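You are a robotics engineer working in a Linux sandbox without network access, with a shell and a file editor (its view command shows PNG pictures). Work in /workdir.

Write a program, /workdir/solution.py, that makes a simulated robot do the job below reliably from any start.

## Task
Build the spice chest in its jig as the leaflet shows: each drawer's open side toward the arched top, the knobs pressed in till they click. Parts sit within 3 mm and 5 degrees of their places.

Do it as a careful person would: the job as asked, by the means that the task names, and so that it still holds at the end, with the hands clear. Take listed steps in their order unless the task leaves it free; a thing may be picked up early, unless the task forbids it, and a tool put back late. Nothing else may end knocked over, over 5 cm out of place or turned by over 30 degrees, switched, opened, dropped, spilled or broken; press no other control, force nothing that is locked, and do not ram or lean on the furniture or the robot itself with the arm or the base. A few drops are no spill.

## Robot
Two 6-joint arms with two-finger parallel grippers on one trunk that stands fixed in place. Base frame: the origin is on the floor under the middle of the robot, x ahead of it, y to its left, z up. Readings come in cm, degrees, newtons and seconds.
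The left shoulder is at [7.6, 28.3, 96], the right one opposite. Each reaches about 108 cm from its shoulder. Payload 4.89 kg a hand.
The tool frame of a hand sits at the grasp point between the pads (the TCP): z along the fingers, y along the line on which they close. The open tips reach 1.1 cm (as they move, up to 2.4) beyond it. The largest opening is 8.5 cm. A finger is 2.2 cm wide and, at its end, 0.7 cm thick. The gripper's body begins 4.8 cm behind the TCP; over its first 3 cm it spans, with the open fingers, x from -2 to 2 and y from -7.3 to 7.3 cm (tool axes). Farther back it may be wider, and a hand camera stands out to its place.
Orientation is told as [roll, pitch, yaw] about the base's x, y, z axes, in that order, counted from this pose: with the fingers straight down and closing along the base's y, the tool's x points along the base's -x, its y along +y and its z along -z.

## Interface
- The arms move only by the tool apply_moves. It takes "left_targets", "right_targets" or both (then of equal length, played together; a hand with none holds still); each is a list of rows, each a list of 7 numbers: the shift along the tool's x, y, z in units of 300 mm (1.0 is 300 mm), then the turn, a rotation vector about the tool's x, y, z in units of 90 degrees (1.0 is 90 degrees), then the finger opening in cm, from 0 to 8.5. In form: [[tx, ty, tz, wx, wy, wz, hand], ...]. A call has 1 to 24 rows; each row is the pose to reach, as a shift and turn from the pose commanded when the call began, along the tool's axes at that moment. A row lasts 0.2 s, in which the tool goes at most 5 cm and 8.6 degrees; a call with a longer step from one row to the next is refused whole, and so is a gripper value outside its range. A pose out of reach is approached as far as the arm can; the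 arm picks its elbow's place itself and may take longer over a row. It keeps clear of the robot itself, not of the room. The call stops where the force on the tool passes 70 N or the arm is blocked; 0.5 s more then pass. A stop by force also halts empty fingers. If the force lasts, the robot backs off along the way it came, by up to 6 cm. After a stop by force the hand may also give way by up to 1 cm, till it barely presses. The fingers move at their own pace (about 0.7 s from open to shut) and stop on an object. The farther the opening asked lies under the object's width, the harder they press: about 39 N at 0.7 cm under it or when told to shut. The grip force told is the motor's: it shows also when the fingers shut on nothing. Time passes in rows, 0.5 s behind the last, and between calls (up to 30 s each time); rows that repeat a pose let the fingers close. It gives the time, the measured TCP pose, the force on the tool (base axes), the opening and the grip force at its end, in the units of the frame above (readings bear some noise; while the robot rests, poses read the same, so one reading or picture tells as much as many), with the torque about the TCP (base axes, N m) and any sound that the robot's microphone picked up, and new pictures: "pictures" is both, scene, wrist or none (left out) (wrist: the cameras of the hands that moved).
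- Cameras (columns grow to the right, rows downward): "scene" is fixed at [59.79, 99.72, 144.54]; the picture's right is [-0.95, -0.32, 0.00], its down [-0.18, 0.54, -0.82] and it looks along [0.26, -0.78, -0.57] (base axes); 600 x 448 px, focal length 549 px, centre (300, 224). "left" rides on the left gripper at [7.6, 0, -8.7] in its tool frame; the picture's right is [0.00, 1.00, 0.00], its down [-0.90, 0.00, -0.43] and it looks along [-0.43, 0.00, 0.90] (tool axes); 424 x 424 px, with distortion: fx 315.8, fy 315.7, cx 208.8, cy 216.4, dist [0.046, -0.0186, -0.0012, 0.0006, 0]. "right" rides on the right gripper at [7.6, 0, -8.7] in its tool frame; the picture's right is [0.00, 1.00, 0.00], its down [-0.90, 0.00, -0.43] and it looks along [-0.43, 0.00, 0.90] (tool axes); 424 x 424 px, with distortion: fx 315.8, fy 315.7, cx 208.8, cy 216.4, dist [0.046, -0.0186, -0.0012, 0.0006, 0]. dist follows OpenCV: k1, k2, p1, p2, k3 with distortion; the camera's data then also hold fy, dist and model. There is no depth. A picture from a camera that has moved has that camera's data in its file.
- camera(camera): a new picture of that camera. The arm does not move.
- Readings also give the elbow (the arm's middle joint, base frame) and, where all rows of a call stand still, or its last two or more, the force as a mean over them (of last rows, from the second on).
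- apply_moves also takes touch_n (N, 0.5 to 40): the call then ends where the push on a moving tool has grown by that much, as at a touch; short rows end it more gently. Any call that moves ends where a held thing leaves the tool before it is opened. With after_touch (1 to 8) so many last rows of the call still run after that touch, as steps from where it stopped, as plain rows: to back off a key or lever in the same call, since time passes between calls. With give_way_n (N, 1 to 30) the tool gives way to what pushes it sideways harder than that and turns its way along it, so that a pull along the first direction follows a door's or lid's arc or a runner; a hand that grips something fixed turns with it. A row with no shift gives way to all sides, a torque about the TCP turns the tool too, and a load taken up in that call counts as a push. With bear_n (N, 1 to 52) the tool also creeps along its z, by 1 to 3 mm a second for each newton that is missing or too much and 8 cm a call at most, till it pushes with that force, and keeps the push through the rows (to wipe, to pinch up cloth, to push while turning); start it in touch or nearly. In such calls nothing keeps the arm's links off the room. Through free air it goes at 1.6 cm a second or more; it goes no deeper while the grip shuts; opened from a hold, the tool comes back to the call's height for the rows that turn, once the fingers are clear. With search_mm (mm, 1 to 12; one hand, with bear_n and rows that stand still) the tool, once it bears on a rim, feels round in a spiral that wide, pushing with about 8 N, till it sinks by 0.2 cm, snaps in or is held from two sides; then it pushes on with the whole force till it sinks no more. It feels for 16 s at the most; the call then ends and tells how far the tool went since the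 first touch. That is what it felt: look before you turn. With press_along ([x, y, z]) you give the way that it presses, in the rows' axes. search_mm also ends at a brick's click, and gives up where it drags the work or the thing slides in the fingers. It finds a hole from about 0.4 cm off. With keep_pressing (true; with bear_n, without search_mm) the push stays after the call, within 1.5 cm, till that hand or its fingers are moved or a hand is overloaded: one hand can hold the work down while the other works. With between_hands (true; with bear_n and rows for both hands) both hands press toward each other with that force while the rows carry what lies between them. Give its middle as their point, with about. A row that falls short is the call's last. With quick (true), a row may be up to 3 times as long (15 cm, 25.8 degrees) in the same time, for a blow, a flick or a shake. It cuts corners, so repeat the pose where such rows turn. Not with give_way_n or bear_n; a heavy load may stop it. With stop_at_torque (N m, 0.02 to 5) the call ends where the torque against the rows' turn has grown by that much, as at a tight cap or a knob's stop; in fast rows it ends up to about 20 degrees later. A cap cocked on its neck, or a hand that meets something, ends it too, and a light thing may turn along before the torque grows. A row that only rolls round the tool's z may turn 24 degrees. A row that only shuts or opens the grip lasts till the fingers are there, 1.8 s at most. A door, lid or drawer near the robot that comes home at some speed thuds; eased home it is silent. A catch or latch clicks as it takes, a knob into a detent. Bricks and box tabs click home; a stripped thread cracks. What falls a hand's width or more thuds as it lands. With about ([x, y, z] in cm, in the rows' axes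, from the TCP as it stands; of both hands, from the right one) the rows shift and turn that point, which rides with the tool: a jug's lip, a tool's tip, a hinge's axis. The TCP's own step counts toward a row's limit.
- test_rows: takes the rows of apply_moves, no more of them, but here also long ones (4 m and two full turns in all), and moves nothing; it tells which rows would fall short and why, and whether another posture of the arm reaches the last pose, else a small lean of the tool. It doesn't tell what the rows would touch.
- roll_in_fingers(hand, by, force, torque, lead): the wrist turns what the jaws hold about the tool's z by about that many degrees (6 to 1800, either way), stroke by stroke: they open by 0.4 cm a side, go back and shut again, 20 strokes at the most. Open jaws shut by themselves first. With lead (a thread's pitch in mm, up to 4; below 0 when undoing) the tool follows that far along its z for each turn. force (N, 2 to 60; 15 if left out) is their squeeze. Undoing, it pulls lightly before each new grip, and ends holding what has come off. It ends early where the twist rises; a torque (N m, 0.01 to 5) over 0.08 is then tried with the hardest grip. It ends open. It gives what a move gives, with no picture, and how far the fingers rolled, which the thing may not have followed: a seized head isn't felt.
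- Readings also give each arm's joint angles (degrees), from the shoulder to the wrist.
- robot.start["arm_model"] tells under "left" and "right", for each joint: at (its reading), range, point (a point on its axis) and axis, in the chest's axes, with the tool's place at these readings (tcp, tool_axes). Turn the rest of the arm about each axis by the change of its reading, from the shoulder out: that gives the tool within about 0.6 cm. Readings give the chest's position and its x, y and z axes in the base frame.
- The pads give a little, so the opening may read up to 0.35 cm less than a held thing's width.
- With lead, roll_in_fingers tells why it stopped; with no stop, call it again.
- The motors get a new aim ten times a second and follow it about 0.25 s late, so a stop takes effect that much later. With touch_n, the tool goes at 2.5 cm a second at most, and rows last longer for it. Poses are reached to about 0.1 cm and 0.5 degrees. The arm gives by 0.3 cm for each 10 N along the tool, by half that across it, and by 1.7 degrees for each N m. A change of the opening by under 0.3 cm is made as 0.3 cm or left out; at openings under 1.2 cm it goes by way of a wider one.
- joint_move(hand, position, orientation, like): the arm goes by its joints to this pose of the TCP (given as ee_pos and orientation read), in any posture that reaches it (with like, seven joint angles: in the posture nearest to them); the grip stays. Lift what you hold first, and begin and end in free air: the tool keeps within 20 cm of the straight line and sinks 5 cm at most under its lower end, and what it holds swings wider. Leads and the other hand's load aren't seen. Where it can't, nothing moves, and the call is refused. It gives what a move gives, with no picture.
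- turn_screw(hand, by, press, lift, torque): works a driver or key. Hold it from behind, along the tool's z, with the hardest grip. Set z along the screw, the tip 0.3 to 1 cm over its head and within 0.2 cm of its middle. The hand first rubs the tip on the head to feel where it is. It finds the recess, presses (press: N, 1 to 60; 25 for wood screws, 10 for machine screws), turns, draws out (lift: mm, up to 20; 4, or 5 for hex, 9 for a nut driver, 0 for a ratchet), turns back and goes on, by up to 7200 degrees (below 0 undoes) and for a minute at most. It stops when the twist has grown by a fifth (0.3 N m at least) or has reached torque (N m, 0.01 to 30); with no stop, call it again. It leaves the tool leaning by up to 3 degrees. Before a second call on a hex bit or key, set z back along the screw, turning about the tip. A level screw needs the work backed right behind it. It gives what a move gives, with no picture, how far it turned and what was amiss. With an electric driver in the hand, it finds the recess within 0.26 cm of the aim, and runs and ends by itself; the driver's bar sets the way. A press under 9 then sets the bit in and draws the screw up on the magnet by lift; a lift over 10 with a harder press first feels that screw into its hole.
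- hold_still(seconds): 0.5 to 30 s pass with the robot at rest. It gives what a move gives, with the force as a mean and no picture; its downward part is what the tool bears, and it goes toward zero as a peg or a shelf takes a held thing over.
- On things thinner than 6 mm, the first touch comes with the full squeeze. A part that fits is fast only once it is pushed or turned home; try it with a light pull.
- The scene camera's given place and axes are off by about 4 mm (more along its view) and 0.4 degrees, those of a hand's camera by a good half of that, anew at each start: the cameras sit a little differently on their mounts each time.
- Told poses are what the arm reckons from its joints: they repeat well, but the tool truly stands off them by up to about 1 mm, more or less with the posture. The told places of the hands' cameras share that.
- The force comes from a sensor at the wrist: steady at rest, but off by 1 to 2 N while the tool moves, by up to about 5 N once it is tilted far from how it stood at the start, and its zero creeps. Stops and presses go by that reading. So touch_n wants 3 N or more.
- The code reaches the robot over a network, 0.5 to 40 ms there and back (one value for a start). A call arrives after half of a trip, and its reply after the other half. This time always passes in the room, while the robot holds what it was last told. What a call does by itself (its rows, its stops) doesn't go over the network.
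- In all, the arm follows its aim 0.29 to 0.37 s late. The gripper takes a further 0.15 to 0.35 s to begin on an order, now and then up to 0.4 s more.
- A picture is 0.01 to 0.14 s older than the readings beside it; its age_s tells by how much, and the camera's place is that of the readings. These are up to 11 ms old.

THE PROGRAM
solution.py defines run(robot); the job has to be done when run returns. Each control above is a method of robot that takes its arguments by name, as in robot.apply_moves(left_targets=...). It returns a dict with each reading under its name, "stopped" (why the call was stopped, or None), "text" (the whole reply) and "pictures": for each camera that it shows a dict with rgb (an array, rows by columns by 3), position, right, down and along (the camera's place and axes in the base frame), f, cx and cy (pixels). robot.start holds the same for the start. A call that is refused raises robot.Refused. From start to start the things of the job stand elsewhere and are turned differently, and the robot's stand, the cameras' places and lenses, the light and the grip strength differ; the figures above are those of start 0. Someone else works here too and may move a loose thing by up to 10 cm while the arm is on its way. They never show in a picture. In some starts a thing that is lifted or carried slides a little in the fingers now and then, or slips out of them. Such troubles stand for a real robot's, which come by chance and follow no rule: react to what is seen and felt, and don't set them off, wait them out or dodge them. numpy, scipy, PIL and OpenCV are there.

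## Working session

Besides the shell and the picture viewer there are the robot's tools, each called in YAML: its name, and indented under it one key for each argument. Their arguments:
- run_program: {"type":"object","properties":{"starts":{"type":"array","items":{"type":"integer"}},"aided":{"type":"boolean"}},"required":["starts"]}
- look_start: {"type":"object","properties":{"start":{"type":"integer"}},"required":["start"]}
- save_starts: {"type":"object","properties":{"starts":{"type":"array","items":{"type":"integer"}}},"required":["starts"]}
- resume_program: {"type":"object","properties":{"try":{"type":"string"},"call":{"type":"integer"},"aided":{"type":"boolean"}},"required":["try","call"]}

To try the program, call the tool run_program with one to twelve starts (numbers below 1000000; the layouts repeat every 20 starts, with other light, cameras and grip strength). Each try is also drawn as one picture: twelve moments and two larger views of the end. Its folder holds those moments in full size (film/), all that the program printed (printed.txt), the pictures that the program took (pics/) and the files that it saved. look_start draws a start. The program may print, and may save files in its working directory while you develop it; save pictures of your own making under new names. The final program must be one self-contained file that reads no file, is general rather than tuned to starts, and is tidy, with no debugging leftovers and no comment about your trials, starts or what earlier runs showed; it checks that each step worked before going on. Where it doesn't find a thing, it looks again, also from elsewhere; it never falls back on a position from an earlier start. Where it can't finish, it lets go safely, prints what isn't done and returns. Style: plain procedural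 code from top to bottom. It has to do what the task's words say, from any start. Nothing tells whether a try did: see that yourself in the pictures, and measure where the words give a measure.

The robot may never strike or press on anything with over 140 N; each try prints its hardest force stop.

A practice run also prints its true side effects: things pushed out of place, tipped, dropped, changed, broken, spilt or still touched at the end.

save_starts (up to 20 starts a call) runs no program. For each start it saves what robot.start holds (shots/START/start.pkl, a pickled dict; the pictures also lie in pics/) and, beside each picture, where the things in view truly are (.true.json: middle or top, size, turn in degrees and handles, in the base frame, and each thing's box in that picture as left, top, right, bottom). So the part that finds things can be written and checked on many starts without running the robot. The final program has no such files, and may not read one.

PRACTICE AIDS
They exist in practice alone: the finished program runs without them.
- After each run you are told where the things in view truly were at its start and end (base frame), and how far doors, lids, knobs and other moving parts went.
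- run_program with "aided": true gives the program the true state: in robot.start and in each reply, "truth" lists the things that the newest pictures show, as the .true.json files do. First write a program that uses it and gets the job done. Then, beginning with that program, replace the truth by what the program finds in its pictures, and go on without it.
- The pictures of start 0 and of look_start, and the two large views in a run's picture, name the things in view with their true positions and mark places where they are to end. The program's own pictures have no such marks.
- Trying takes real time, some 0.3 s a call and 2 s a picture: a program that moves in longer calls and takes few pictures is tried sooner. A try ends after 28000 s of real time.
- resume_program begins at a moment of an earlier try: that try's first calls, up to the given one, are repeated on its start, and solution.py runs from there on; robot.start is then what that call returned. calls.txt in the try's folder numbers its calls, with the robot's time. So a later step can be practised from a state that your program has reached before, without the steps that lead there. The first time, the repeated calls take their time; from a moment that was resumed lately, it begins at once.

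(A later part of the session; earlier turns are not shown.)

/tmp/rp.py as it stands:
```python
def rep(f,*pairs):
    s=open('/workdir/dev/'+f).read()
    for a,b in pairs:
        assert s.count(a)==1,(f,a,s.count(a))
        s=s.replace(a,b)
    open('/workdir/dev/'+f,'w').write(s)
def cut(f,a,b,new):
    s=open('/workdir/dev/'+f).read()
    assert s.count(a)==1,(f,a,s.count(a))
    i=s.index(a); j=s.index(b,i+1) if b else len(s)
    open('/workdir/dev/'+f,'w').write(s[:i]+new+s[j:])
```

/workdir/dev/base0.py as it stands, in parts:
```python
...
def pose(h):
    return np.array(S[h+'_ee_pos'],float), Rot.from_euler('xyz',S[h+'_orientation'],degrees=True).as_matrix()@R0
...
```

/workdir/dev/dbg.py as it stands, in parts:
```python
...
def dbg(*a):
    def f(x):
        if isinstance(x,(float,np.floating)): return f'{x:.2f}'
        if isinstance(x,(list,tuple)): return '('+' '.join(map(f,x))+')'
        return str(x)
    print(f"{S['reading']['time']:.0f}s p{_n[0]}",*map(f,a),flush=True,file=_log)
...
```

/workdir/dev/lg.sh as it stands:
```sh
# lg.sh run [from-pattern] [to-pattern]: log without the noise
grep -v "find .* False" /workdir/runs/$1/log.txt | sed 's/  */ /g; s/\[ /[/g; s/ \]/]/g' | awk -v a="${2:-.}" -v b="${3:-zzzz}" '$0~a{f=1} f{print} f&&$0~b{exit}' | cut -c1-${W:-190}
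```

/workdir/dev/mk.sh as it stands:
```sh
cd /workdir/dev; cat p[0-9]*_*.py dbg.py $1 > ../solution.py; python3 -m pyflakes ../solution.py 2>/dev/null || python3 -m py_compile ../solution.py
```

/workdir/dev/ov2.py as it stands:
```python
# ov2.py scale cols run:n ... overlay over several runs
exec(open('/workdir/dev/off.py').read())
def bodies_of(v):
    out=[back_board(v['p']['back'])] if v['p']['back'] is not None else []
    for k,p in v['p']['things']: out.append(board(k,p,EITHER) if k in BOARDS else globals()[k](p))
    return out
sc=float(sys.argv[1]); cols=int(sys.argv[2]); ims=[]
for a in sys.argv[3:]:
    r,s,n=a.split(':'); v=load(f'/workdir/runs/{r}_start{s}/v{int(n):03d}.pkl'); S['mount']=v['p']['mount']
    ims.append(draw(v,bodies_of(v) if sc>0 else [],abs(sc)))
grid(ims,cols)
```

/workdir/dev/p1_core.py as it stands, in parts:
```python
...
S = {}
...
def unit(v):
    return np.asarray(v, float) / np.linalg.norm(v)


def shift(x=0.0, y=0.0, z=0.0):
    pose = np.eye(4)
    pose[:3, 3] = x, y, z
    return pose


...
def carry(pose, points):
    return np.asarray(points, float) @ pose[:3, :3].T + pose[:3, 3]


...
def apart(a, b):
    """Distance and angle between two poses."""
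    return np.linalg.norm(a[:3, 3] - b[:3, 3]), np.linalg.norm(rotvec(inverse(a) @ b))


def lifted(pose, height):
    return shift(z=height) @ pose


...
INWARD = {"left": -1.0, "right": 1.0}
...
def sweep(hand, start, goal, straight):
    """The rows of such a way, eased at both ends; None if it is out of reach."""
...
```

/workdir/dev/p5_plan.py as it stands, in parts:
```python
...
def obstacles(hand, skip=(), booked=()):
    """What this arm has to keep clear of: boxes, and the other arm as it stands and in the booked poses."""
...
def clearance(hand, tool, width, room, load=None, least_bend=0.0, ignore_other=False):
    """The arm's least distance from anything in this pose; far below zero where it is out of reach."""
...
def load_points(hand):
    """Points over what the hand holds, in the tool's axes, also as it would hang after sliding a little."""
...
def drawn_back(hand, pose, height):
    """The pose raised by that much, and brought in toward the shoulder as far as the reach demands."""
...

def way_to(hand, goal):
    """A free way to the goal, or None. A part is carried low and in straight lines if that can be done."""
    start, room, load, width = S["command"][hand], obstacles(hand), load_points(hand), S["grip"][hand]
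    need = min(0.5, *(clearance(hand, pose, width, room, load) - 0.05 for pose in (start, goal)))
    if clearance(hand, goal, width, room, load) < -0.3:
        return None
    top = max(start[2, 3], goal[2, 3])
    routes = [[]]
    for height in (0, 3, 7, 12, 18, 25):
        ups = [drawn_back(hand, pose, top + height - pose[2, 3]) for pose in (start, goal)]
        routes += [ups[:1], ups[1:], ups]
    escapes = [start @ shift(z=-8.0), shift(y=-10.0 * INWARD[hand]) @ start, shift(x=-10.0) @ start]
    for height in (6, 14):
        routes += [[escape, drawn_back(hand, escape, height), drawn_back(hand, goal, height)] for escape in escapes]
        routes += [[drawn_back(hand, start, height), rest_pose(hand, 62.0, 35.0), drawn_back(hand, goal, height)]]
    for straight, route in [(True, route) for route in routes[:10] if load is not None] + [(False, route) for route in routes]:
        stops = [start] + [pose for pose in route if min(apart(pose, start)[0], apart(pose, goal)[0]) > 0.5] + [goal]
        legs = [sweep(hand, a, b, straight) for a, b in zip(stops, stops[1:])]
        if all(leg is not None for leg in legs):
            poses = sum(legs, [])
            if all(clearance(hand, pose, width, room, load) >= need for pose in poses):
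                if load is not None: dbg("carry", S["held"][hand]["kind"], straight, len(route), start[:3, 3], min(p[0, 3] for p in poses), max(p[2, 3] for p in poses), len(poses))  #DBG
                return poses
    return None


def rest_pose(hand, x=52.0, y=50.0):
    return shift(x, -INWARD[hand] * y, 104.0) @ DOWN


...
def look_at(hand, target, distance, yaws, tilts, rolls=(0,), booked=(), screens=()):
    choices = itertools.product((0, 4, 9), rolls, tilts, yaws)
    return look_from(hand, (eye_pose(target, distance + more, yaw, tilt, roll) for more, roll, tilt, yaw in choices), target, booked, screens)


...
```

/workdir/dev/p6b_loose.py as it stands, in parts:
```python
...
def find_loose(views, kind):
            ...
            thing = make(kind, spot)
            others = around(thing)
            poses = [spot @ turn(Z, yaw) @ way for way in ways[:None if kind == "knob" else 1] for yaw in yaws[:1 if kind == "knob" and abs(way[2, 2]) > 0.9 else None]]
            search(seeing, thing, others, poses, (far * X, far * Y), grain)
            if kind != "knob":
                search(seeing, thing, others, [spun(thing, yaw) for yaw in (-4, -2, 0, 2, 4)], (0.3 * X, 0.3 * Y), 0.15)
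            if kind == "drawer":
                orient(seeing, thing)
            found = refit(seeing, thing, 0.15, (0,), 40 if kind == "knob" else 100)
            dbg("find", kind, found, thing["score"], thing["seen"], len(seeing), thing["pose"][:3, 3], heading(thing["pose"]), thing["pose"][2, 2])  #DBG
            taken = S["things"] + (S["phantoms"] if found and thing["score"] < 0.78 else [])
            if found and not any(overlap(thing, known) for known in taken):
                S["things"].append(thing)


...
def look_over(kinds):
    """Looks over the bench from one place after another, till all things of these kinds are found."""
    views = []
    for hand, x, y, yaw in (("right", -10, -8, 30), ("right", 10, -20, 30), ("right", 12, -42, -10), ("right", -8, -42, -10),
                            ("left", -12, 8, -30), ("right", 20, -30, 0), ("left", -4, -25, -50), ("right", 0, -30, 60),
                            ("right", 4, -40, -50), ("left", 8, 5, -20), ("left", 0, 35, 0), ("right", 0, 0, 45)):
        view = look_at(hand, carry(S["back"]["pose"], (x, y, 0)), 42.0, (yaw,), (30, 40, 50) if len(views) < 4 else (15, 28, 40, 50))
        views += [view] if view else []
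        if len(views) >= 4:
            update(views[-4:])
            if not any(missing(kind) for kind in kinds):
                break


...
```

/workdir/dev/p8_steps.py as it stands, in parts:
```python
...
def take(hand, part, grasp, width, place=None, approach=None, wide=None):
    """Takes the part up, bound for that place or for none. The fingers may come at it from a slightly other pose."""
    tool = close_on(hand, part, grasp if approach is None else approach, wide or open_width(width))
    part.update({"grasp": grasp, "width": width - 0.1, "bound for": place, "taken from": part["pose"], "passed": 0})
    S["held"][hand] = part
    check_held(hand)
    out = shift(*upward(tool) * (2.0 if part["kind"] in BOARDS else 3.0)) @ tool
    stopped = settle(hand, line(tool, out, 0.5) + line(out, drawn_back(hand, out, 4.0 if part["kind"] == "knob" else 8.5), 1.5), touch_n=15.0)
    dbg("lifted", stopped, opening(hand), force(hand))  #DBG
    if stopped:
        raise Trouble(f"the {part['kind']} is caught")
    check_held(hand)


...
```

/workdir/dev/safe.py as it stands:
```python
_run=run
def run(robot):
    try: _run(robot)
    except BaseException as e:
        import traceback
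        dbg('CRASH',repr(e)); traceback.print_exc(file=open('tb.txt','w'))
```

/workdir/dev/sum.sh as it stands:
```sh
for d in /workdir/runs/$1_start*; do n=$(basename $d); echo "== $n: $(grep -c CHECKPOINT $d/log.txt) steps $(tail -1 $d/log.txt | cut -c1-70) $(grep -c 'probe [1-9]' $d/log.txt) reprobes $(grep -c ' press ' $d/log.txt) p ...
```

run_program:
  starts: [212,213,214,215,216,217,218,219]

```text
start 212: the program ran to its end; ended at 1268 s after 581 calls; force stops 0; side effects: none; picture: runs/036_start212/film.png
truly, at the start (base frame, cm): divider middle [75.8, 39.9, 78.4], turned -78.0 degrees; side board middle [79.6, 40.7, 78.7], turned -78.0 degrees; divider middle [83.4, 41.6, 78.4], turned 102.0 degrees; side board middle [87.3, 42.4, 78.7], turned 102.0 degrees; end board middle [91.1, 43.2, 78.4], turned -78.0 degrees; notched shelf board middle [94.9, 44.1, 78.4], turned -78.0 degrees; end board middle [98.7, 44.9, 78.4], turned 102.0 degrees; spice drawer middle [89.8, -26.4, 77.6], turned -178.0 degrees; spice drawer middle [69.1, -3.0, 77.6], turned 85.0 degrees; spice drawer middle [110.4, -24.8, 77.6], turned -154.0 degrees; spice drawer middle [67.3, 13.0, 77.6], turned 60.0 degrees; spice drawer middle [94.3, -12.9, 77.6], turned -40.0 degrees; spice drawer middle [71.5, -37.5, 77.6], turned -10.0 degrees; turned knob middle [71.3, 4.7, 75.0], turned 162.0 degrees; turned knob middle [82.8, -23.0, 75.0], turned 138.0 degrees; turned knob middle [65.1, -22.9, 75.0], turned -10.0 degrees
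truly, at the end (base frame, cm): divider middle [85.0, 14.8, 79.9], turned 0.0 degrees; side board middle [85.1, -0.7, 79.5], turned 0.0 degrees; divider middle [85.0, 7.0, 79.9], turned 180.0 degrees; side board middle [85.1, 22.6, 79.5], turned -180.0 degrees; end board middle [79.2, 10.9, 79.9], turned -90.0 degrees; notched shelf board middle [85.0, 10.9, 79.9], turned -90.0 degrees; end board middle [90.9, 10.9, 79.9], turned 90.0 degrees; spice drawer middle [87.9, 3.2, 79.9], turned -90.0 degrees; spice drawer middle [87.9, 18.6, 79.9], turned -90.0 degrees; spice drawer middle [87.9, 10.9, 79.9], turned -90.0 degrees; spice drawer middle [82.3, 18.6, 79.9], turned -90.0 degrees; spice drawer middle [82.2, 10.9, 79.9], turned -90.0 degrees; spice drawer middle [82.2, 3.2, 79.9], turned -90.0 degrees; turned knob middle [87.9, 18.6, 84.2], turned 151.0 degrees; turned knob middle [87.9, 10.9, 84.2], turned 178.0 degrees; turned knob middle [82.2, 10.9, 84.2], turned 74.0 degrees
The spice chest is built.

start 213: the program ran to its end; ended at 1226 s after 556 calls; force stops 0; side effects: none; picture: runs/036_start213/film.png
truly, at the start (base frame, cm): divider middle [77.1, 41.4, 78.4], turned -99.0 degrees; side board middle [80.9, 40.8, 78.7], turned -99.0 degrees; divider middle [84.8, 40.2, 78.4], turned 81.0 degrees; side board middle [88.6, 39.6, 78.7], turned 81.0 degrees; end board middle [92.5, 39.0, 78.4], turned -99.0 degrees; notched shelf board middle [96.3, 38.4, 78.4], turned -99.0 degrees; end board middle [100.2, 37.8, 78.4], turned 81.0 degrees; spice drawer middle [91.8, -20.6, 77.6], turned 155.0 degrees; spice drawer middle [95.7, -28.9, 77.6], turned 179.0 degrees; spice drawer middle [87.4, -33.0, 77.6], turned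 91.0 degrees; spice drawer middle [104.9, -31.6, 77.6], turned -121.0 degrees; spice drawer middle [73.9, -42.7, 77.6], turned 64.0 degrees; spice drawer middle [88.0, -44.7, 77.6], turned -5.0 degrees; turned knob middle [68.0, 11.2, 75.0], turned -131.0 degrees; turned knob middle [62.7, -11.6, 75.6], turned -107.0 degrees; turned knob middle [99.2, -18.2, 75.0], turned 56.0 degrees
truly, at the end (base frame, cm): divider middle [85.0, 9.8, 79.9], turned 180.0 degrees; side board middle [85.0, 17.6, 79.5], turned 180.0 degrees; divider middle [85.0, 2.1, 79.9], turned 0.0 degrees; side board middle [85.0, -5.7, 79.5], turned 0.0 degrees; end board middle [79.2, 6.0, 79.9], turned -90.0 degrees; notched shelf board middle [85.0, 5.9, 79.9], turned -90.0 degrees; end board middle [90.8, 6.0, 79.9], turned 90.0 degrees; spice drawer middle [82.1, -1.7, 79.9], turned -90.0 degrees; spice drawer middle [82.2, 13.6, 79.9], turned -90.0 degrees; spice drawer middle [82.1, 5.9, 79.9], turned -90.0 degrees; spice drawer middle [87.9, 13.6, 79.9], turned -90.0 degrees; spice drawer middle [87.9, 5.9, 79.9], turned -90.0 degrees; spice drawer middle [87.9, -1.8, 79.9], turned -90.0 degrees; turned knob middle [87.9, -1.8, 84.2], turned 167.0 degrees; turned knob middle [82.2, 13.6, 84.2], turned -91.0 degrees; turned knob middle [82.1, -1.7, 84.2], turned -165.0 degrees
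The spice chest is built.

start 214: the program ran to its end; ended at 1379 s after 616 calls; force stops 0; side effects: none; picture: runs/036_start214/film.png
truly, at the start (base frame, cm): divider middle [66.3, 30.2, 78.4], turned -82.0 degrees; side board middle [70.2, 30.8, 78.7], turned -82.0 degrees; divider middle [74.0, 31.4, 78.4], turned 98.0 degrees; side board middle [77.9, 31.9, 78.7], turned 98.0 degrees; end board middle [81.7, 32.5, 78.4], turned -82.0 degrees; notched shelf board middle [85.6, 33.1, 78.4], turned -82.0 degrees; end board middle [89.5, 33.6, 78.4], turned 98.0 degrees; spice drawer middle [72.7, -54.0, 77.6], turned -73.0 degrees; spice drawer middle [104.5, -21.7, 77.6], turned 140.0 degrees; spice drawer middle [66.4, -43.1, 77.6], turned 95.0 degrees; spice drawer middle [96.6, -47.6, 77.6], turned -97.0 degrees; spice drawer middle [69.8, -17.5, 77.6], turned 67.0 degrees; spice drawer middle [107.0, -36.6, 77.6], turned -16.0 degrees; turned knob middle [63.1, -30.3, 75.6], turned -2.0 degrees; turned knob middle [76.3, -30.0, 75.0], turned 99.0 degrees; turned knob middle [98.7, -55.4, 75.0], turned -70.0 degrees
truly, at the end (base frame, cm): divider middle [85.1, -7.8, 79.9], turned 0.0 degrees; side board middle [85.0, -15.7, 79.5], turned 0.0 degrees; divider middle [85.1, -0.2, 79.9], turned 180.0 degrees; side board middle [85.1, 7.6, 79.5], turned 180.0 degrees; end board middle [79.2, -4.0, 79.9], turned -90.0 degrees; notched shelf board middle [85.1, -4.0, 79.9], turned -90.0 degrees; end board middle [90.9, -4.0, 79.9], turned 90.0 degrees; spice drawer middle [82.3, 3.7, 79.9], turned -90.0 degrees; spice drawer middle [88.0, 3.7, 79.9], turned -90.0 degrees; spice drawer middle [82.2, -4.0, 79.9],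 turned -90.0 degrees; spice drawer middle [87.9, -4.0, 79.9], turned -90.0 degrees; spice drawer middle [87.9, -11.7, 79.9], turned -90.0 degrees; spice drawer middle [82.2, -11.8, 79.9], turned -90.0 degrees; turned knob middle [82.2, -11.8, 84.2], turned 31.0 degrees; turned knob middle [87.9, -4.0, 84.2], turned -116.0 degrees; turned knob middle [82.3, 3.7, 84.2], turned -149.0 degrees
The spice chest is built.

start 215: the program ran to its end; ended at 2774 s after 1038 calls; force stops 0; side effects: chest knob1 on the floor; picture: runs/036_start215/film.png
truly, at the start (base frame, cm): divider middle [73.8, 33.1, 78.4], turned -72.0 degrees; side board middle [77.5, 34.3, 78.7], turned -72.0 degrees; divider middle [81.2, 35.5, 78.4], turned 108.0 degrees; side board middle [85.0, 36.7, 78.7], turned 108.0 degrees; end board middle [88.7, 37.9, 78.4], turned -72.0 degrees; notched shelf board middle [92.4, 39.0, 78.4], turned -72.0 degrees; end board middle [96.1, 40.2, 78.4], turned 108.0 degrees; spice drawer middle [83.3, -46.3, 77.6], turned 157.0 degrees; spice drawer middle [92.0, -35.5, 77.6], turned 180.0 degrees; spice drawer middle [82.5, -16.9, 77.6], turned -123.0 degrees; spice drawer middle [69.2, -0.3, 77.6], turned -127.0 degrees; spice drawer middle [103.2, -22.7, 77.6], turned -53.0 degrees; spice drawer middle [67.2, -35.5, 77.6], turned 13.0 degrees; turned knob middle [67.4, 8.0, 75.0], turned 11.0 degrees; turned knob middle [64.6, -16.4, 75.6], turned -150.0 degrees; turned knob middle [93.9, -10.8, 74.8], turned -29.0 degrees
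truly, at the end (base frame, cm): divider middle [85.1, 2.2, 79.9], turned 0.0 degrees; divider middle [85.0, 9.9, 79.9], turned -180.0 degrees; side board middle [85.1, 17.6, 79.5], turned -180.0 degrees; end board middle [79.2, 6.0, 79.9], turned -90.0 degrees; notched shelf board middle [85.1, 6.0, 79.9], turned -90.0 degrees; end board middle [90.9, 6.0, 79.9], turned 90.0 degrees; spice drawer middle [87.9, -1.6, 79.9], turned -90.0 degrees; spice drawer middle [88.0, 13.7, 79.9], turned -90.0 degrees; spice drawer middle [82.3, 13.7, 79.9], turned -90.0 degrees; spice drawer middle [87.9, 6.0, 79.9], turned -90.0 degrees; spice drawer middle [82.2, 6.0, 79.9], turned -90.0 degrees; turned knob middle [74.4, 7.9, 0.8], turned -63.0 degrees; turned knob middle [82.3, 13.7, 84.2], turned -132.0 degrees; turned knob middle [87.9, -1.6, 84.2], turned -165.0 degrees; turned knob middle [88.0, 13.7, 84.2], turned 97.0 degrees; knob block middle [71.9, -23.6, 75.0], turned -92.0 degrees
The spice chest is not finished: no knob is to be seen.
Not in place: 1 of 6 (knob).

start 216: the program ran to its end; ended at 1542 s after 677 calls; force stops 0; side effects: none; picture: runs/036_start216/film.png
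truly, at the start (base frame, cm): divider middle [71.0, 32.6, 78.4], turned -80.0 degrees; side board middle [74.9, 33.3, 78.7], turned -80.0 degrees; divider middle [78.7, 34.0, 78.4], turned 100.0 degrees; side board middle [82.5, 34.7, 78.7], turned 100.0 degrees; end board middle [86.4, 35.4, 78.4], turned -80.0 degrees; notched shelf board middle [90.2, 36.1, 78.4], turned -80.0 degrees; end board middle [94.0, 36.8, 78.4], turned 100.0 degrees; spice drawer middle [67.4, 9.9, 77.6], turned 164.0 degrees; spice drawer middle [68.2, -12.7, 77.6], turned 157.0 degrees; spice drawer middle [83.8, -38.2, 77.6], turned -105.0 degrees; spice drawer middle [86.3, -17.8, 77.6], turned 170.0 degrees; spice drawer middle [104.2, -30.1, 77.6], turned -2.0 degrees; spice drawer middle [95.6, -40.8, 77.6], turned 19.0 degrees; turned knob middle [65.3, -26.6, 75.6], turned -119.0 degrees; turned knob middle [102.8, -42.5, 75.0], turned -60.0 degrees; turned knob middle [63.2, -31.3, 75.0], turned -107.0 degrees
truly, at the end (base frame, cm): divider middle [85.0, -2.9, 79.9], turned 0.0 degrees; side board middle [85.0, -10.7, 79.5], turned 0.0 degrees; divider middle [85.0, 4.9, 79.9], turned -180.0 degrees; side board middle [85.0, 12.6, 79.5], turned -180.0 degrees; end board middle [79.2, 1.0, 79.9], turned -90.0 degrees; notched shelf board middle [85.0, 1.0, 79.9], turned -90.0 degrees; end board middle [90.8, 1.0, 79.9], turned 90.0 degrees; spice drawer middle [82.2, 8.7, 79.9], turned -90.0 degrees; spice drawer middle [87.9, 8.7, 79.9], turned -90.0 degrees; spice drawer middle [87.9, 1.0, 79.9], turned -90.0 degrees; spice drawer middle [87.9, -6.7, 79.9], turned -90.0 degrees; spice drawer middle [82.2, -6.7, 79.9], turned -90.0 degrees; spice drawer middle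 [82.2, 1.1, 79.9], turned -90.0 degrees; turned knob middle [82.2, -6.7, 84.2], turned -123.0 degrees; turned knob middle [87.9, -6.7, 84.2], turned -166.0 degrees; turned knob middle [87.9, 1.0, 84.2], turned -148.0 degrees
The spice chest is built.

start 217: the program ran to its end; ended at 1265 s after 599 calls; force stops 0; side effects: none; picture: runs/036_start217/film.png
truly, at the start (base frame, cm): divider middle [69.9, 33.3, 78.4], turned -98.0 degrees; side board middle [73.8, 32.7, 78.7], turned -98.0 degrees; divider middle [77.6, 32.2, 78.4], turned 82.0 degrees; side board middle [81.5, 31.6, 78.7], turned 82.0 degrees; end board middle [85.4, 31.0, 78.4], turned -98.0 degrees; notched shelf board middle [89.2, 30.5, 78.4], turned -98.0 degrees; end board middle [93.1, 29.9, 78.4], turned 82.0 degrees; spice drawer middle [83.5, -23.7, 77.6], turned -145.0 degrees; spice drawer middle [64.5, -37.5, 77.6], turned 84.0 degrees; spice drawer middle [89.3, -35.3, 77.6], turned 13.0 degrees; spice drawer middle [93.3, -25.3, 77.6], turned -90.0 degrees; spice drawer middle [74.9, -48.3, 77.6], turned 148.0 degrees; spice drawer middle [109.5, -46.4, 77.6], turned -143.0 degrees; turned knob middle [91.1, -49.6, 75.0], turned -162.0 degrees; turned knob middle [74.2, -16.9, 75.9], turned 163.0 degrees; turned knob middle [87.0, -42.4, 75.0], turned 12.0 degrees
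truly, at the end (base frame, cm): divider middle [85.0, -7.9, 79.9], turned -180.0 degrees; side board middle [85.0, 7.7, 79.5], turned 180.0 degrees; divider middle [85.0, -0.2, 79.9], turned 0.0 degrees; side board middle [85.0, -15.6, 79.5], turned 0.0 degrees; end board middle [79.2, -4.0, 79.9], turned -90.0 degrees; notched shelf board middle [85.0, -4.0, 79.9], turned -90.0 degrees; end board middle [90.8, -4.0, 79.9], turned 90.0 degrees; spice drawer middle [82.2, 3.7, 79.9], turned -90.0 degrees; spice drawer middle [82.2, -4.0, 79.9], turned -90.0 degrees; spice drawer middle [82.1, -11.7, 79.9], turned -90.0 degrees; spice drawer middle [87.9, -4.0, 79.9], turned -90.0 degrees; spice drawer middle [87.9, -11.7, 79.9], turned -90.0 degrees; spice drawer middle [87.9, 3.7, 79.9], turned -90.0 degrees; turned knob middle [87.9, -4.0, 84.2], turned 167.0 degrees; turned knob middle [87.9, 3.7, 84.2], turned -129.0 degrees; turned knob middle [82.1, -11.7, 84.2], turned -69.0 degrees
The spice chest is built.

start 218: the program ran to its end; ended at 1515 s after 670 calls; force stops 0; side effects: none; picture: runs/036_start218/film.png
truly, at the start (base frame, cm): divider middle [75.6, 44.1, 78.4], turned -93.0 degrees; side board middle [79.5, 43.8, 78.7], turned -93.0 degrees; divider middle [83.4, 43.6, 78.4], turned 87.0 degrees; side board middle [87.3, 43.4, 78.7], turned 87.0 degrees; end board middle [91.1, 43.2, 78.4], turned -93.0 degrees; notched shelf board middle [95.0, 42.9, 78.4], turned -93.0 degrees; end board middle [98.9, 42.7, 78.4], turned 87.0 degrees; spice drawer middle [83.4, -36.7, 77.6], turned -172.0 degrees; spice drawer middle [107.9, -27.8, 77.6], turned 134.0 degrees; spice drawer middle [97.2, -36.2, 77.6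], turned -107.0 degrees; spice drawer middle [103.4, -5.5, 77.6], turned 86.0 degrees; spice drawer middle [97.2, -19.1, 77.6], turned 139.0 degrees; spice drawer middle [82.9, -13.8, 77.6], turned 79.0 degrees; turned knob middle [71.5, 16.5, 75.0], turned -78.0 degrees; turned knob middle [65.7, -8.7, 74.8], turned 78.0 degrees; turned knob middle [82.0, -26.4, 75.0], turned -149.0 degrees
truly, at the end (base frame, cm): divider middle [85.0, 7.1, 79.9], turned -180.0 degrees; side board middle [85.1, 22.6, 79.5], turned -180.0 degrees; divider middle [85.0, 14.8, 79.9], turned 0.0 degrees; side board middle [85.0, -0.7, 79.5], turned 0.0 degrees; end board middle [79.2, 10.9, 79.9], turned -90.0 degrees; notched shelf board middle [85.1, 10.9, 79.9], turned -90.0 degrees; end board middle [90.9, 11.0, 79.9], turned 90.0 degrees; spice drawer middle [82.3, 3.2, 79.9], turned -90.0 degrees; spice drawer middle [87.9, 11.0, 79.9], turned -90.0 degrees; spice drawer middle [87.9, 3.3, 79.9], turned -90.0 degrees; spice drawer middle [88.0, 18.6, 79.9], turned -90.0 degrees; spice drawer middle [82.2, 10.9, 79.9], turned -90.0 degrees; spice drawer middle [82.2, 18.6, 79.9], turned -90.0 degrees; turned knob middle [87.9, 3.3, 84.2], turned 166.0 degrees; turned knob middle [88.0, 18.6, 84.2], turned 135.0 degrees; turned knob middle [82.3, 3.2, 84.2], turned -148.0 degrees
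The spice chest is built.

start 219: the program ran to its end; ended at 1227 s after 580 calls; force stops 0; side effects: none; picture: runs/036_start219/film.png
truly, at the start (base frame, cm): divider middle [75.6, 40.6, 78.4], turned -93.0 degrees; side board middle [79.5, 40.4, 78.7], turned -93.0 degrees; divider middle [83.4, 40.2, 78.4], turned 87.0 degrees; side board middle [87.3, 40.0, 78.7], turned 87.0 degrees; end board middle [91.2, 39.8, 78.4], turned -93.0 degrees; notched shelf board middle [95.1, 39.6, 78.4], turned -93.0 degrees; end board middle [99.0, 39.4, 78.4], turned 87.0 degrees; spice drawer middle [70.8, 12.9, 77.6], turned 71.0 degrees; spice drawer middle [90.2, -29.9, 77.6], turned -40.0 degrees; spice drawer middle [67.9, -39.7, 77.6], turned 102.0 degrees; spice drawer middle [94.8, -14.7, 77.6], turned -61.0 degrees; spice drawer middle [81.7, -22.3, 77.6], turned 89.0 degrees; spice drawer middle [101.1, -25.2, 77.6], turned 33.0 degrees; turned knob middle [64.8, -9.0, 75.0], turned 57.0 degrees; turned knob middle [69.2, 1.8, 74.8], turned -16.0 degrees; turned knob middle [63.0, -3.2, 75.0], turned -7.0 degrees
truly, at the end (base frame, cm): divider middle [85.0, 9.8, 79.9], turned 180.0 degrees; side board middle [85.0, 17.6, 79.5], turned 180.0 degrees; divider middle [85.0, 2.1, 79.9], turned 0.0 degrees; side board middle [85.0, -5.7, 79.5], turned 0.0 degrees; end board middle [79.2, 6.0, 79.9], turned -90.0 degrees; notched shelf board middle [85.0, 5.9, 79.9], turned -90.0 degrees; end board middle [90.8, 6.0, 79.9], turned 90.0 degrees; spice drawer middle [87.9, 13.6, 79.9], turned -90.0 degrees; spice drawer middle [87.8, -1.7, 79.9], turned -90.0 degrees; spice drawer middle [82.2, 13.6, 79.9], turned -90.0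 degrees; spice drawer middle [87.9, 5.9, 79.9], turned -90.0 degrees; spice drawer middle [82.1, 5.9, 79.9], turned -90.0 degrees; spice drawer middle [82.1, -1.8, 79.9], turned -90.0 degrees; turned knob middle [87.9, 13.6, 84.2], turned 166.0 degrees; turned knob middle [82.1, 5.9, 84.2], turned 64.0 degrees; turned knob middle [82.2, 13.6, 84.2], turned 77.0 degrees
The spice chest is built.
```

```bash
cd /workdir/dev; sh sum.sh 036 5; W=170 sh lg.sh 036_start215 | grep -B16 -A4 "thud\|LOST knob" | grep -v pairing | head -50;  grep -h " carry " ../runs/036*/log.txt | sed 's/\[ */[/; s/  */ /g; s/ \]/]/' | awk '{n[$4" "$5]++; z[$4" "$5]+=$(NF-1); if($(NF-2)<64) e[$4" "$5]++} END{for(k in n) print k,n[k],z[k]/n[k],e[k]}'
```

```text
== 036_start212: 20 steps 1268s p197 DONE 1 reprobes 6 presses 0 rough 1 via
== 036_start213: 20 steps 1226s p192 DONE 0 reprobes 6 presses 0 rough 0 via
== 036_start214: 20 steps 1378s p205 DONE 1 reprobes 6 presses 2 rough 1 via
1157s p179 seek knob True 3
1282s p194 seek knob True 3
== 036_start215: 19 steps 2774s p408 GAVE UP no knob is to be seen 0 reprobes 5 presses 2 rough 0 via
1035s p166 EVENT thud, thud, thud, thud 
1035s p166 TROUBLE a part slipped out of the fingers 
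1037s p166 EVENT thud None [67.23 6.66 90.19] 0.00
1066s p170 seek knob True 4
1083s p172 TROUBLE the knob was not made out where it lay
== 036_start216: 20 steps 1542s p227 DONE 1 reprobes 6 presses 0 rough 5 via
687s p120 EVENT None 
687s p120 TROUBLE a part slipped out of the fingers 
705s p123 seek drawer True 3
804s p139 TROUBLE the drawer is not where it was
822s p142 seek drawer True 3
== 036_start217: 20 steps 1265s p206 DONE 2 reprobes 6 presses 0 rough 2 via
== 036_start218: 20 steps 1515s p223 DONE 1 reprobes 6 presses 2 rough 2 via
1019s p163 TROUBLE the knob was not made out where it lay
1078s p173 seek knob True 6
1277s p197 seek knob True 3
1414s p212 seek knob True 3
== 036_start219: 20 steps 1227s p200 DONE 2 reprobes 6 presses 0 rough 1 via
980s p161 probe 0 None [-0.62 -0.18 -0.05] -0.02 [-0.01 -0.02 0.03] [0.11 0.16 0.06]
982s p161 down False [-0.02 -0.01 0.23] [-0.87 -0.09 0.11] [0.04 -0.03 0.05]
985s p163 PLACED knob [2.85 -7.7] 0.92 154.00 [-0.02 -0.07 0.18] [-0.23 0.13 0.05]
996s p163 EVENT snap stopped in row 23 (right hand): the force on the tool changed by as much as was asked; the commanded pose now lies on the row's line, as far along as
996s p163 press right [2.29 -9.82 26.17] True [0.07 -0.02 -0.19] [-1.2 -0.6 2.4] snap
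998s p163 sunk 0.12 0.16
998s p163 CHECKPOINT 16
1007s p164 find knob True 0.93 97.00 1 [66.52 7.87 75.04] 6.18 -0.42
1010s p165 find knob True 0.98 184.00 2 [66.54 7.85 75.01] 104.68 0.00
1010s p165 plan knob right [66.54 7.85 75.01] tilt 52.33 37.50 camera up 0.61 2.00 via None [-2.85 -7.7]
1024s p166 before pick knob right 0.87 63.00 [0.03 0.09 0.01] [-0.72 0.6 -0.16]
1029s p166 gripped 1.96 [-2.35 -1.74 -1.29] [0.22 -0.4 0.15] [0. -0.03 0.01]
1033s p166 lifted None 1.96 [-2.21 -2.08 -1.55]
1033s p166 carry knob True 1 [65.49 7.73 83.49] 65.49 90.16 24
1035s p166 EVENT thud, thud, thud, thud stopped in row 7 (right hand): the held thing left the tool; the commanded pose is now the measured one [67.21 6.68 90.18] 0.00
1035s p166 TROUBLE a part slipped out of the fingers stopped in row 7 (right hand): the held thing left the tool; the commanded pose is now the measured one
1037s p166 EVENT thud None [67.23 6.66 90.19] 0.00
1037s p166 LOST knob 0.00 [67.23 6.66 90.19] [68.11 6.94 88.59]
1058s p169 PLACED knob [2.85 7.7] 0.09 43.00 [0.01 -0.02 -0.01] [0. 0. 0.]
1058s p169 PLACED knob [2.85 0.] 0.06 50.00 [0.02 0.02 0.08] [0.01 -0. 0.]
1058s p169 PLACED knob [-2.85 -7.7] 0.12 182.00 [-0.03 0.05 -0.17] [0.07 0.01 -0.]
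1058s p169 find knob True 0.60 97.00 2 [82.07 13.87 85.89] 1.80 0.99
shelf True 8 93.4412 
end True 16 94.1994 
drawer False 1 105.19 1
knob True 60 90.2843 13
drawer True 57 94.0532 
side True 16 94.7088 
divider True 17 93.4406 
```

```bash
cd /workdir/dev; cat > /tmp/e1.py <<'EOF'
exec(open('/tmp/rp.py').read())
cut('p5_plan.py','def way_to(','def rest_pose','''def routes(hand, start, goal):
    """Ways from the start to the goal as (straight, poses on the way). A part is carried straight, and low for as long as can be."""
    top, direct, roundabout = max(start[2, 3], goal[2, 3]), [[]], []
    for height in (0, 3, 7, 12, 18, 25):
        ups = [drawn_back(hand, pose, top + height - pose[2, 3]) for pose in (start, goal)]
        direct += [ups[:1], ups[1:], ups]
    for height in (6, 14):
        escapes = [start @ shift(z=-8.0), shift(y=-10.0 * INWARD[hand]) @ start, shift(x=-10.0) @ start]
        roundabout += [[escape, drawn_back(hand, escape, height), drawn_back(hand, goal, height)] for escape in escapes]
        roundabout += [[drawn_back(hand, start, height), rest_pose(hand, 62.0, 35.0), drawn_back(hand, goal, height)]]
    across, rise = (goal - start)[:2, 3], top - start[2, 3]
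    lows = [shift(*unit(across) * far) @ start for far in np.arange(np.linalg.norm(across) - 6.0, 2.0, -2.5) if rise > 5.0]
    carried = [[low, lifted(low, rise)] for low in lows] + direct[:10] if S["held"][hand] else []
    return [(True, route) for route in carried] + [(False, route) for route in direct + roundabout]


def way_to(hand, goal):
    """The rows of a free way to the goal, or None."""
    start, room, load, width = S["command"][hand], obstacles(hand), load_points(hand), S["grip"][hand]
    need = min(0.5, *(clearance(hand, pose, width, room, load) - 0.05 for pose in (start, goal)))
    if clearance(hand, goal, width, room, load) < -0.3:
        return None
    for straight, route in routes(hand, start, goal):
        stops = [start] + [pose for pose in route if min(apart(pose, start)[0], apart(pose, goal)[0]) > 0.5] + [goal]
        legs = [sweep(hand, a, b, straight) for a, b in zip(stops, stops[1:])]
        if all(leg is not None for leg in legs):
            poses = sum(legs, [])
            if all(clearance(hand, pose, width, room, load) >= need for pose in poses):
                if load is not None: dbg("carry", S["held"][hand]["kind"], straight, len(route), start[:3, 3], stops[1][:3, 3], min(p[0, 3] for p in poses), max(p[2, 3] for p in poses), len(poses))  #DBG
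                return poses
    return None


''')
rep('p8_steps.py',('4.0 if part["kind"] == "knob" else 8.5','1.5 if part["kind"] == "knob" else 8.5'))
rep('p6b_loose.py',('''        view = look_at(hand, carry(S["back"]["pose"], (x, y, 0)), 42.0, (yaw,), (30, 40, 50) if len(views) < 4 else (15, 28, 40, 50))
''','''        x, y, yaw = (x, y, yaw) + S["dice"].normal(size=3) * (2, 2, 8) * min(S["mishaps"], 4)
        view = look_at(hand, carry(S["back"]["pose"], (x, y, 0)), 42.0, (yaw,), (30, 40, 50) if len(views) < 4 else (15, 28, 40, 50))
'''))
EOF
python3 /tmp/e1.py; sh mk.sh safe.py; W=170 sh lg.sh 036_start215 "^1058s" "^1300s" | grep -v "PLACED\|held\|aim" | head -30; W=150 sh lg.sh 036_start218 "^100[0-9]s" "^1078s" | grep -v "PLACED\|held\|aim" | head -30
```

```text
1058s p169 find knob True 0.60 97.00 2 [82.07 13.87 85.89] 1.80 0.99
1058s p169 find knob True 0.60 45.00 1 [69.02 -16.56 74.91] 104.89 -0.78
1066s p170 gone knob [72.67 -15.19 75.06] 0.50 102.00
1066s p170 find knob True 0.69 65.00 1 [75.07 -16.2 74.91] 92.04 -0.75
1066s p170 find knob True 0.58 98.00 1 [102.82 -53.89 75.05] -0.81 0.28
1066s p170 seek knob True 4
1066s p170 pairing ((50.00 50.00 50.00) (50.00 50.00 50.00) (20.00 20.00 20.00))
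1083s p172 TROUBLE the knob was not made out where it lay None
1119s p178 find knob True 0.67 78.00 1 [93.28 -11.44 75.05] -44.41 -0.31
1137s p182 gone knob [75.07 -16.2 74.91] 0.06 186.00
1137s p182 find knob True 0.77 241.00 3 [72.7 -15.21 75.] 167.13 0.32
1137s p182 find knob True 0.61 44.00 1 [72.95 28.29 75.05] -105.50 -0.41
1137s p182 seek knob True 6
1137s p182 pairing ((50.00 50.00 50.00) (50.00 50.00 50.00) (50.00 50.00 50.00))
1146s p183 find knob True 0.74 88.00 1 [92.99 -10.81 75.03] 177.04 0.29
1150s p184 find knob True 0.78 181.00 2 [92.99 -10.8 75.04] 177.81 0.28
1150s p184 pairing ((50.00 50.00 50.00) (50.00 50.00 50.00) (50.00 50.00 50.00))
1150s p184 plan rough knob right [92.99 -10.8 75.04] 2.84 3.28
1163s p185 before pick knob right 0.86 84.00 [-0.07 0. -0.02] [2.68 0.32 -1.43]
1167s p185 gripped 2.55 [-1.73 -0.39 -0.04] [0.06 -0.23 -0.02] [0.01 -0.03 -0.01]
1172s p185 lifted None 2.55 [-1.38 -0.82 -0.28]
1172s p185 carry knob True 0 [93.52 -12.07 83.67] 82.11 83.43 6
1178s p185 put down False [82.11 -16.88 76.9] [-0.02 0.05 -0.03] [-2.22 -1.51 0.48]
1197s p188 find knob True 0.98 291.00 3 [81.84 -15.84 74.99] 136.04 0.02
1197s p188 seek knob True 3
1197s p188 pairing ((50.00 50.00 50.00) (50.00 50.00 50.00) (5.00 4.00 4.00))
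1205s p189 find knob True 0.92 88.00 1 [81.77 -15.81 75.04] -179.86 0.14
1209s p190 find knob True 0.98 166.00 2 [81.77 -15.84 74.98] -52.64 -0.00
1209s p190 pairing ((50.00 50.00 50.00) (50.00 50.00 50.00) (5.00 4.00 4.00))
1209s p190 plan knob right [81.77 -15.84 74.98] tilt 37.59 52.50 camera up 0.79 2.00 via None [-2.85 -7.7]
1009s p161 EVENT snap stopped in row 22 (left hand): the force on the tool changed by as much as was asked; the commanded pose now lies on the row's l
1009s p161 press left [0. 0. -2.16] True [0.06 -0.02 -0.21] [-1.2 0.3 3.5] snap
1011s p161 sunk 0.11 0.17
1011s p161 CHECKPOINT 15
1011s p161 pairing ((3.00 3.00 3.00 3.00) (50.00 50.00 50.00 50.00) (4.00 4.00 4.00 4.00) (3.00 3.00 3.00 2.00))
1019s p163 TROUBLE the knob was not made out where it lay None
1078s p173 find knob True 0.74 207.00 2 [64.88 -8.54 75.16] -167.59 0.32
```

```bash
cd /workdir/dev; cat > /tmp/e1.py <<'EOF'
exec(open('/tmp/rp.py').read())
rep('p6b_loose.py',('40 if kind == "knob" else 100)','40 if kind == "knob" else 100, 0.57 if len(seeing) > 1 else 0.68)'))
EOF
python3 /tmp/e1.py; sh mk.sh safe.py; grep "p16[23] " ../runs/036_start218/log.txt | sed 's/\[ */[/; s/  */ /g' | sort -k6,6nr | head -4;  python3 ov2.py 1.0 4 036:218:162 036:218:163 032:202:185 032:202:186 032:203:198 032:203:199 032:207:171 032:207:172
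```

```text
1019s p163 find knob False 0.34 44.00 1 [98.8 -55. 74.91] 15.00 -0.79
1019s p163 find knob False 0.22 59.00 1 [100.05 -54.8 74.97] 0.00 0.00
1019s p163 TROUBLE the knob was not made out where it lay None
```

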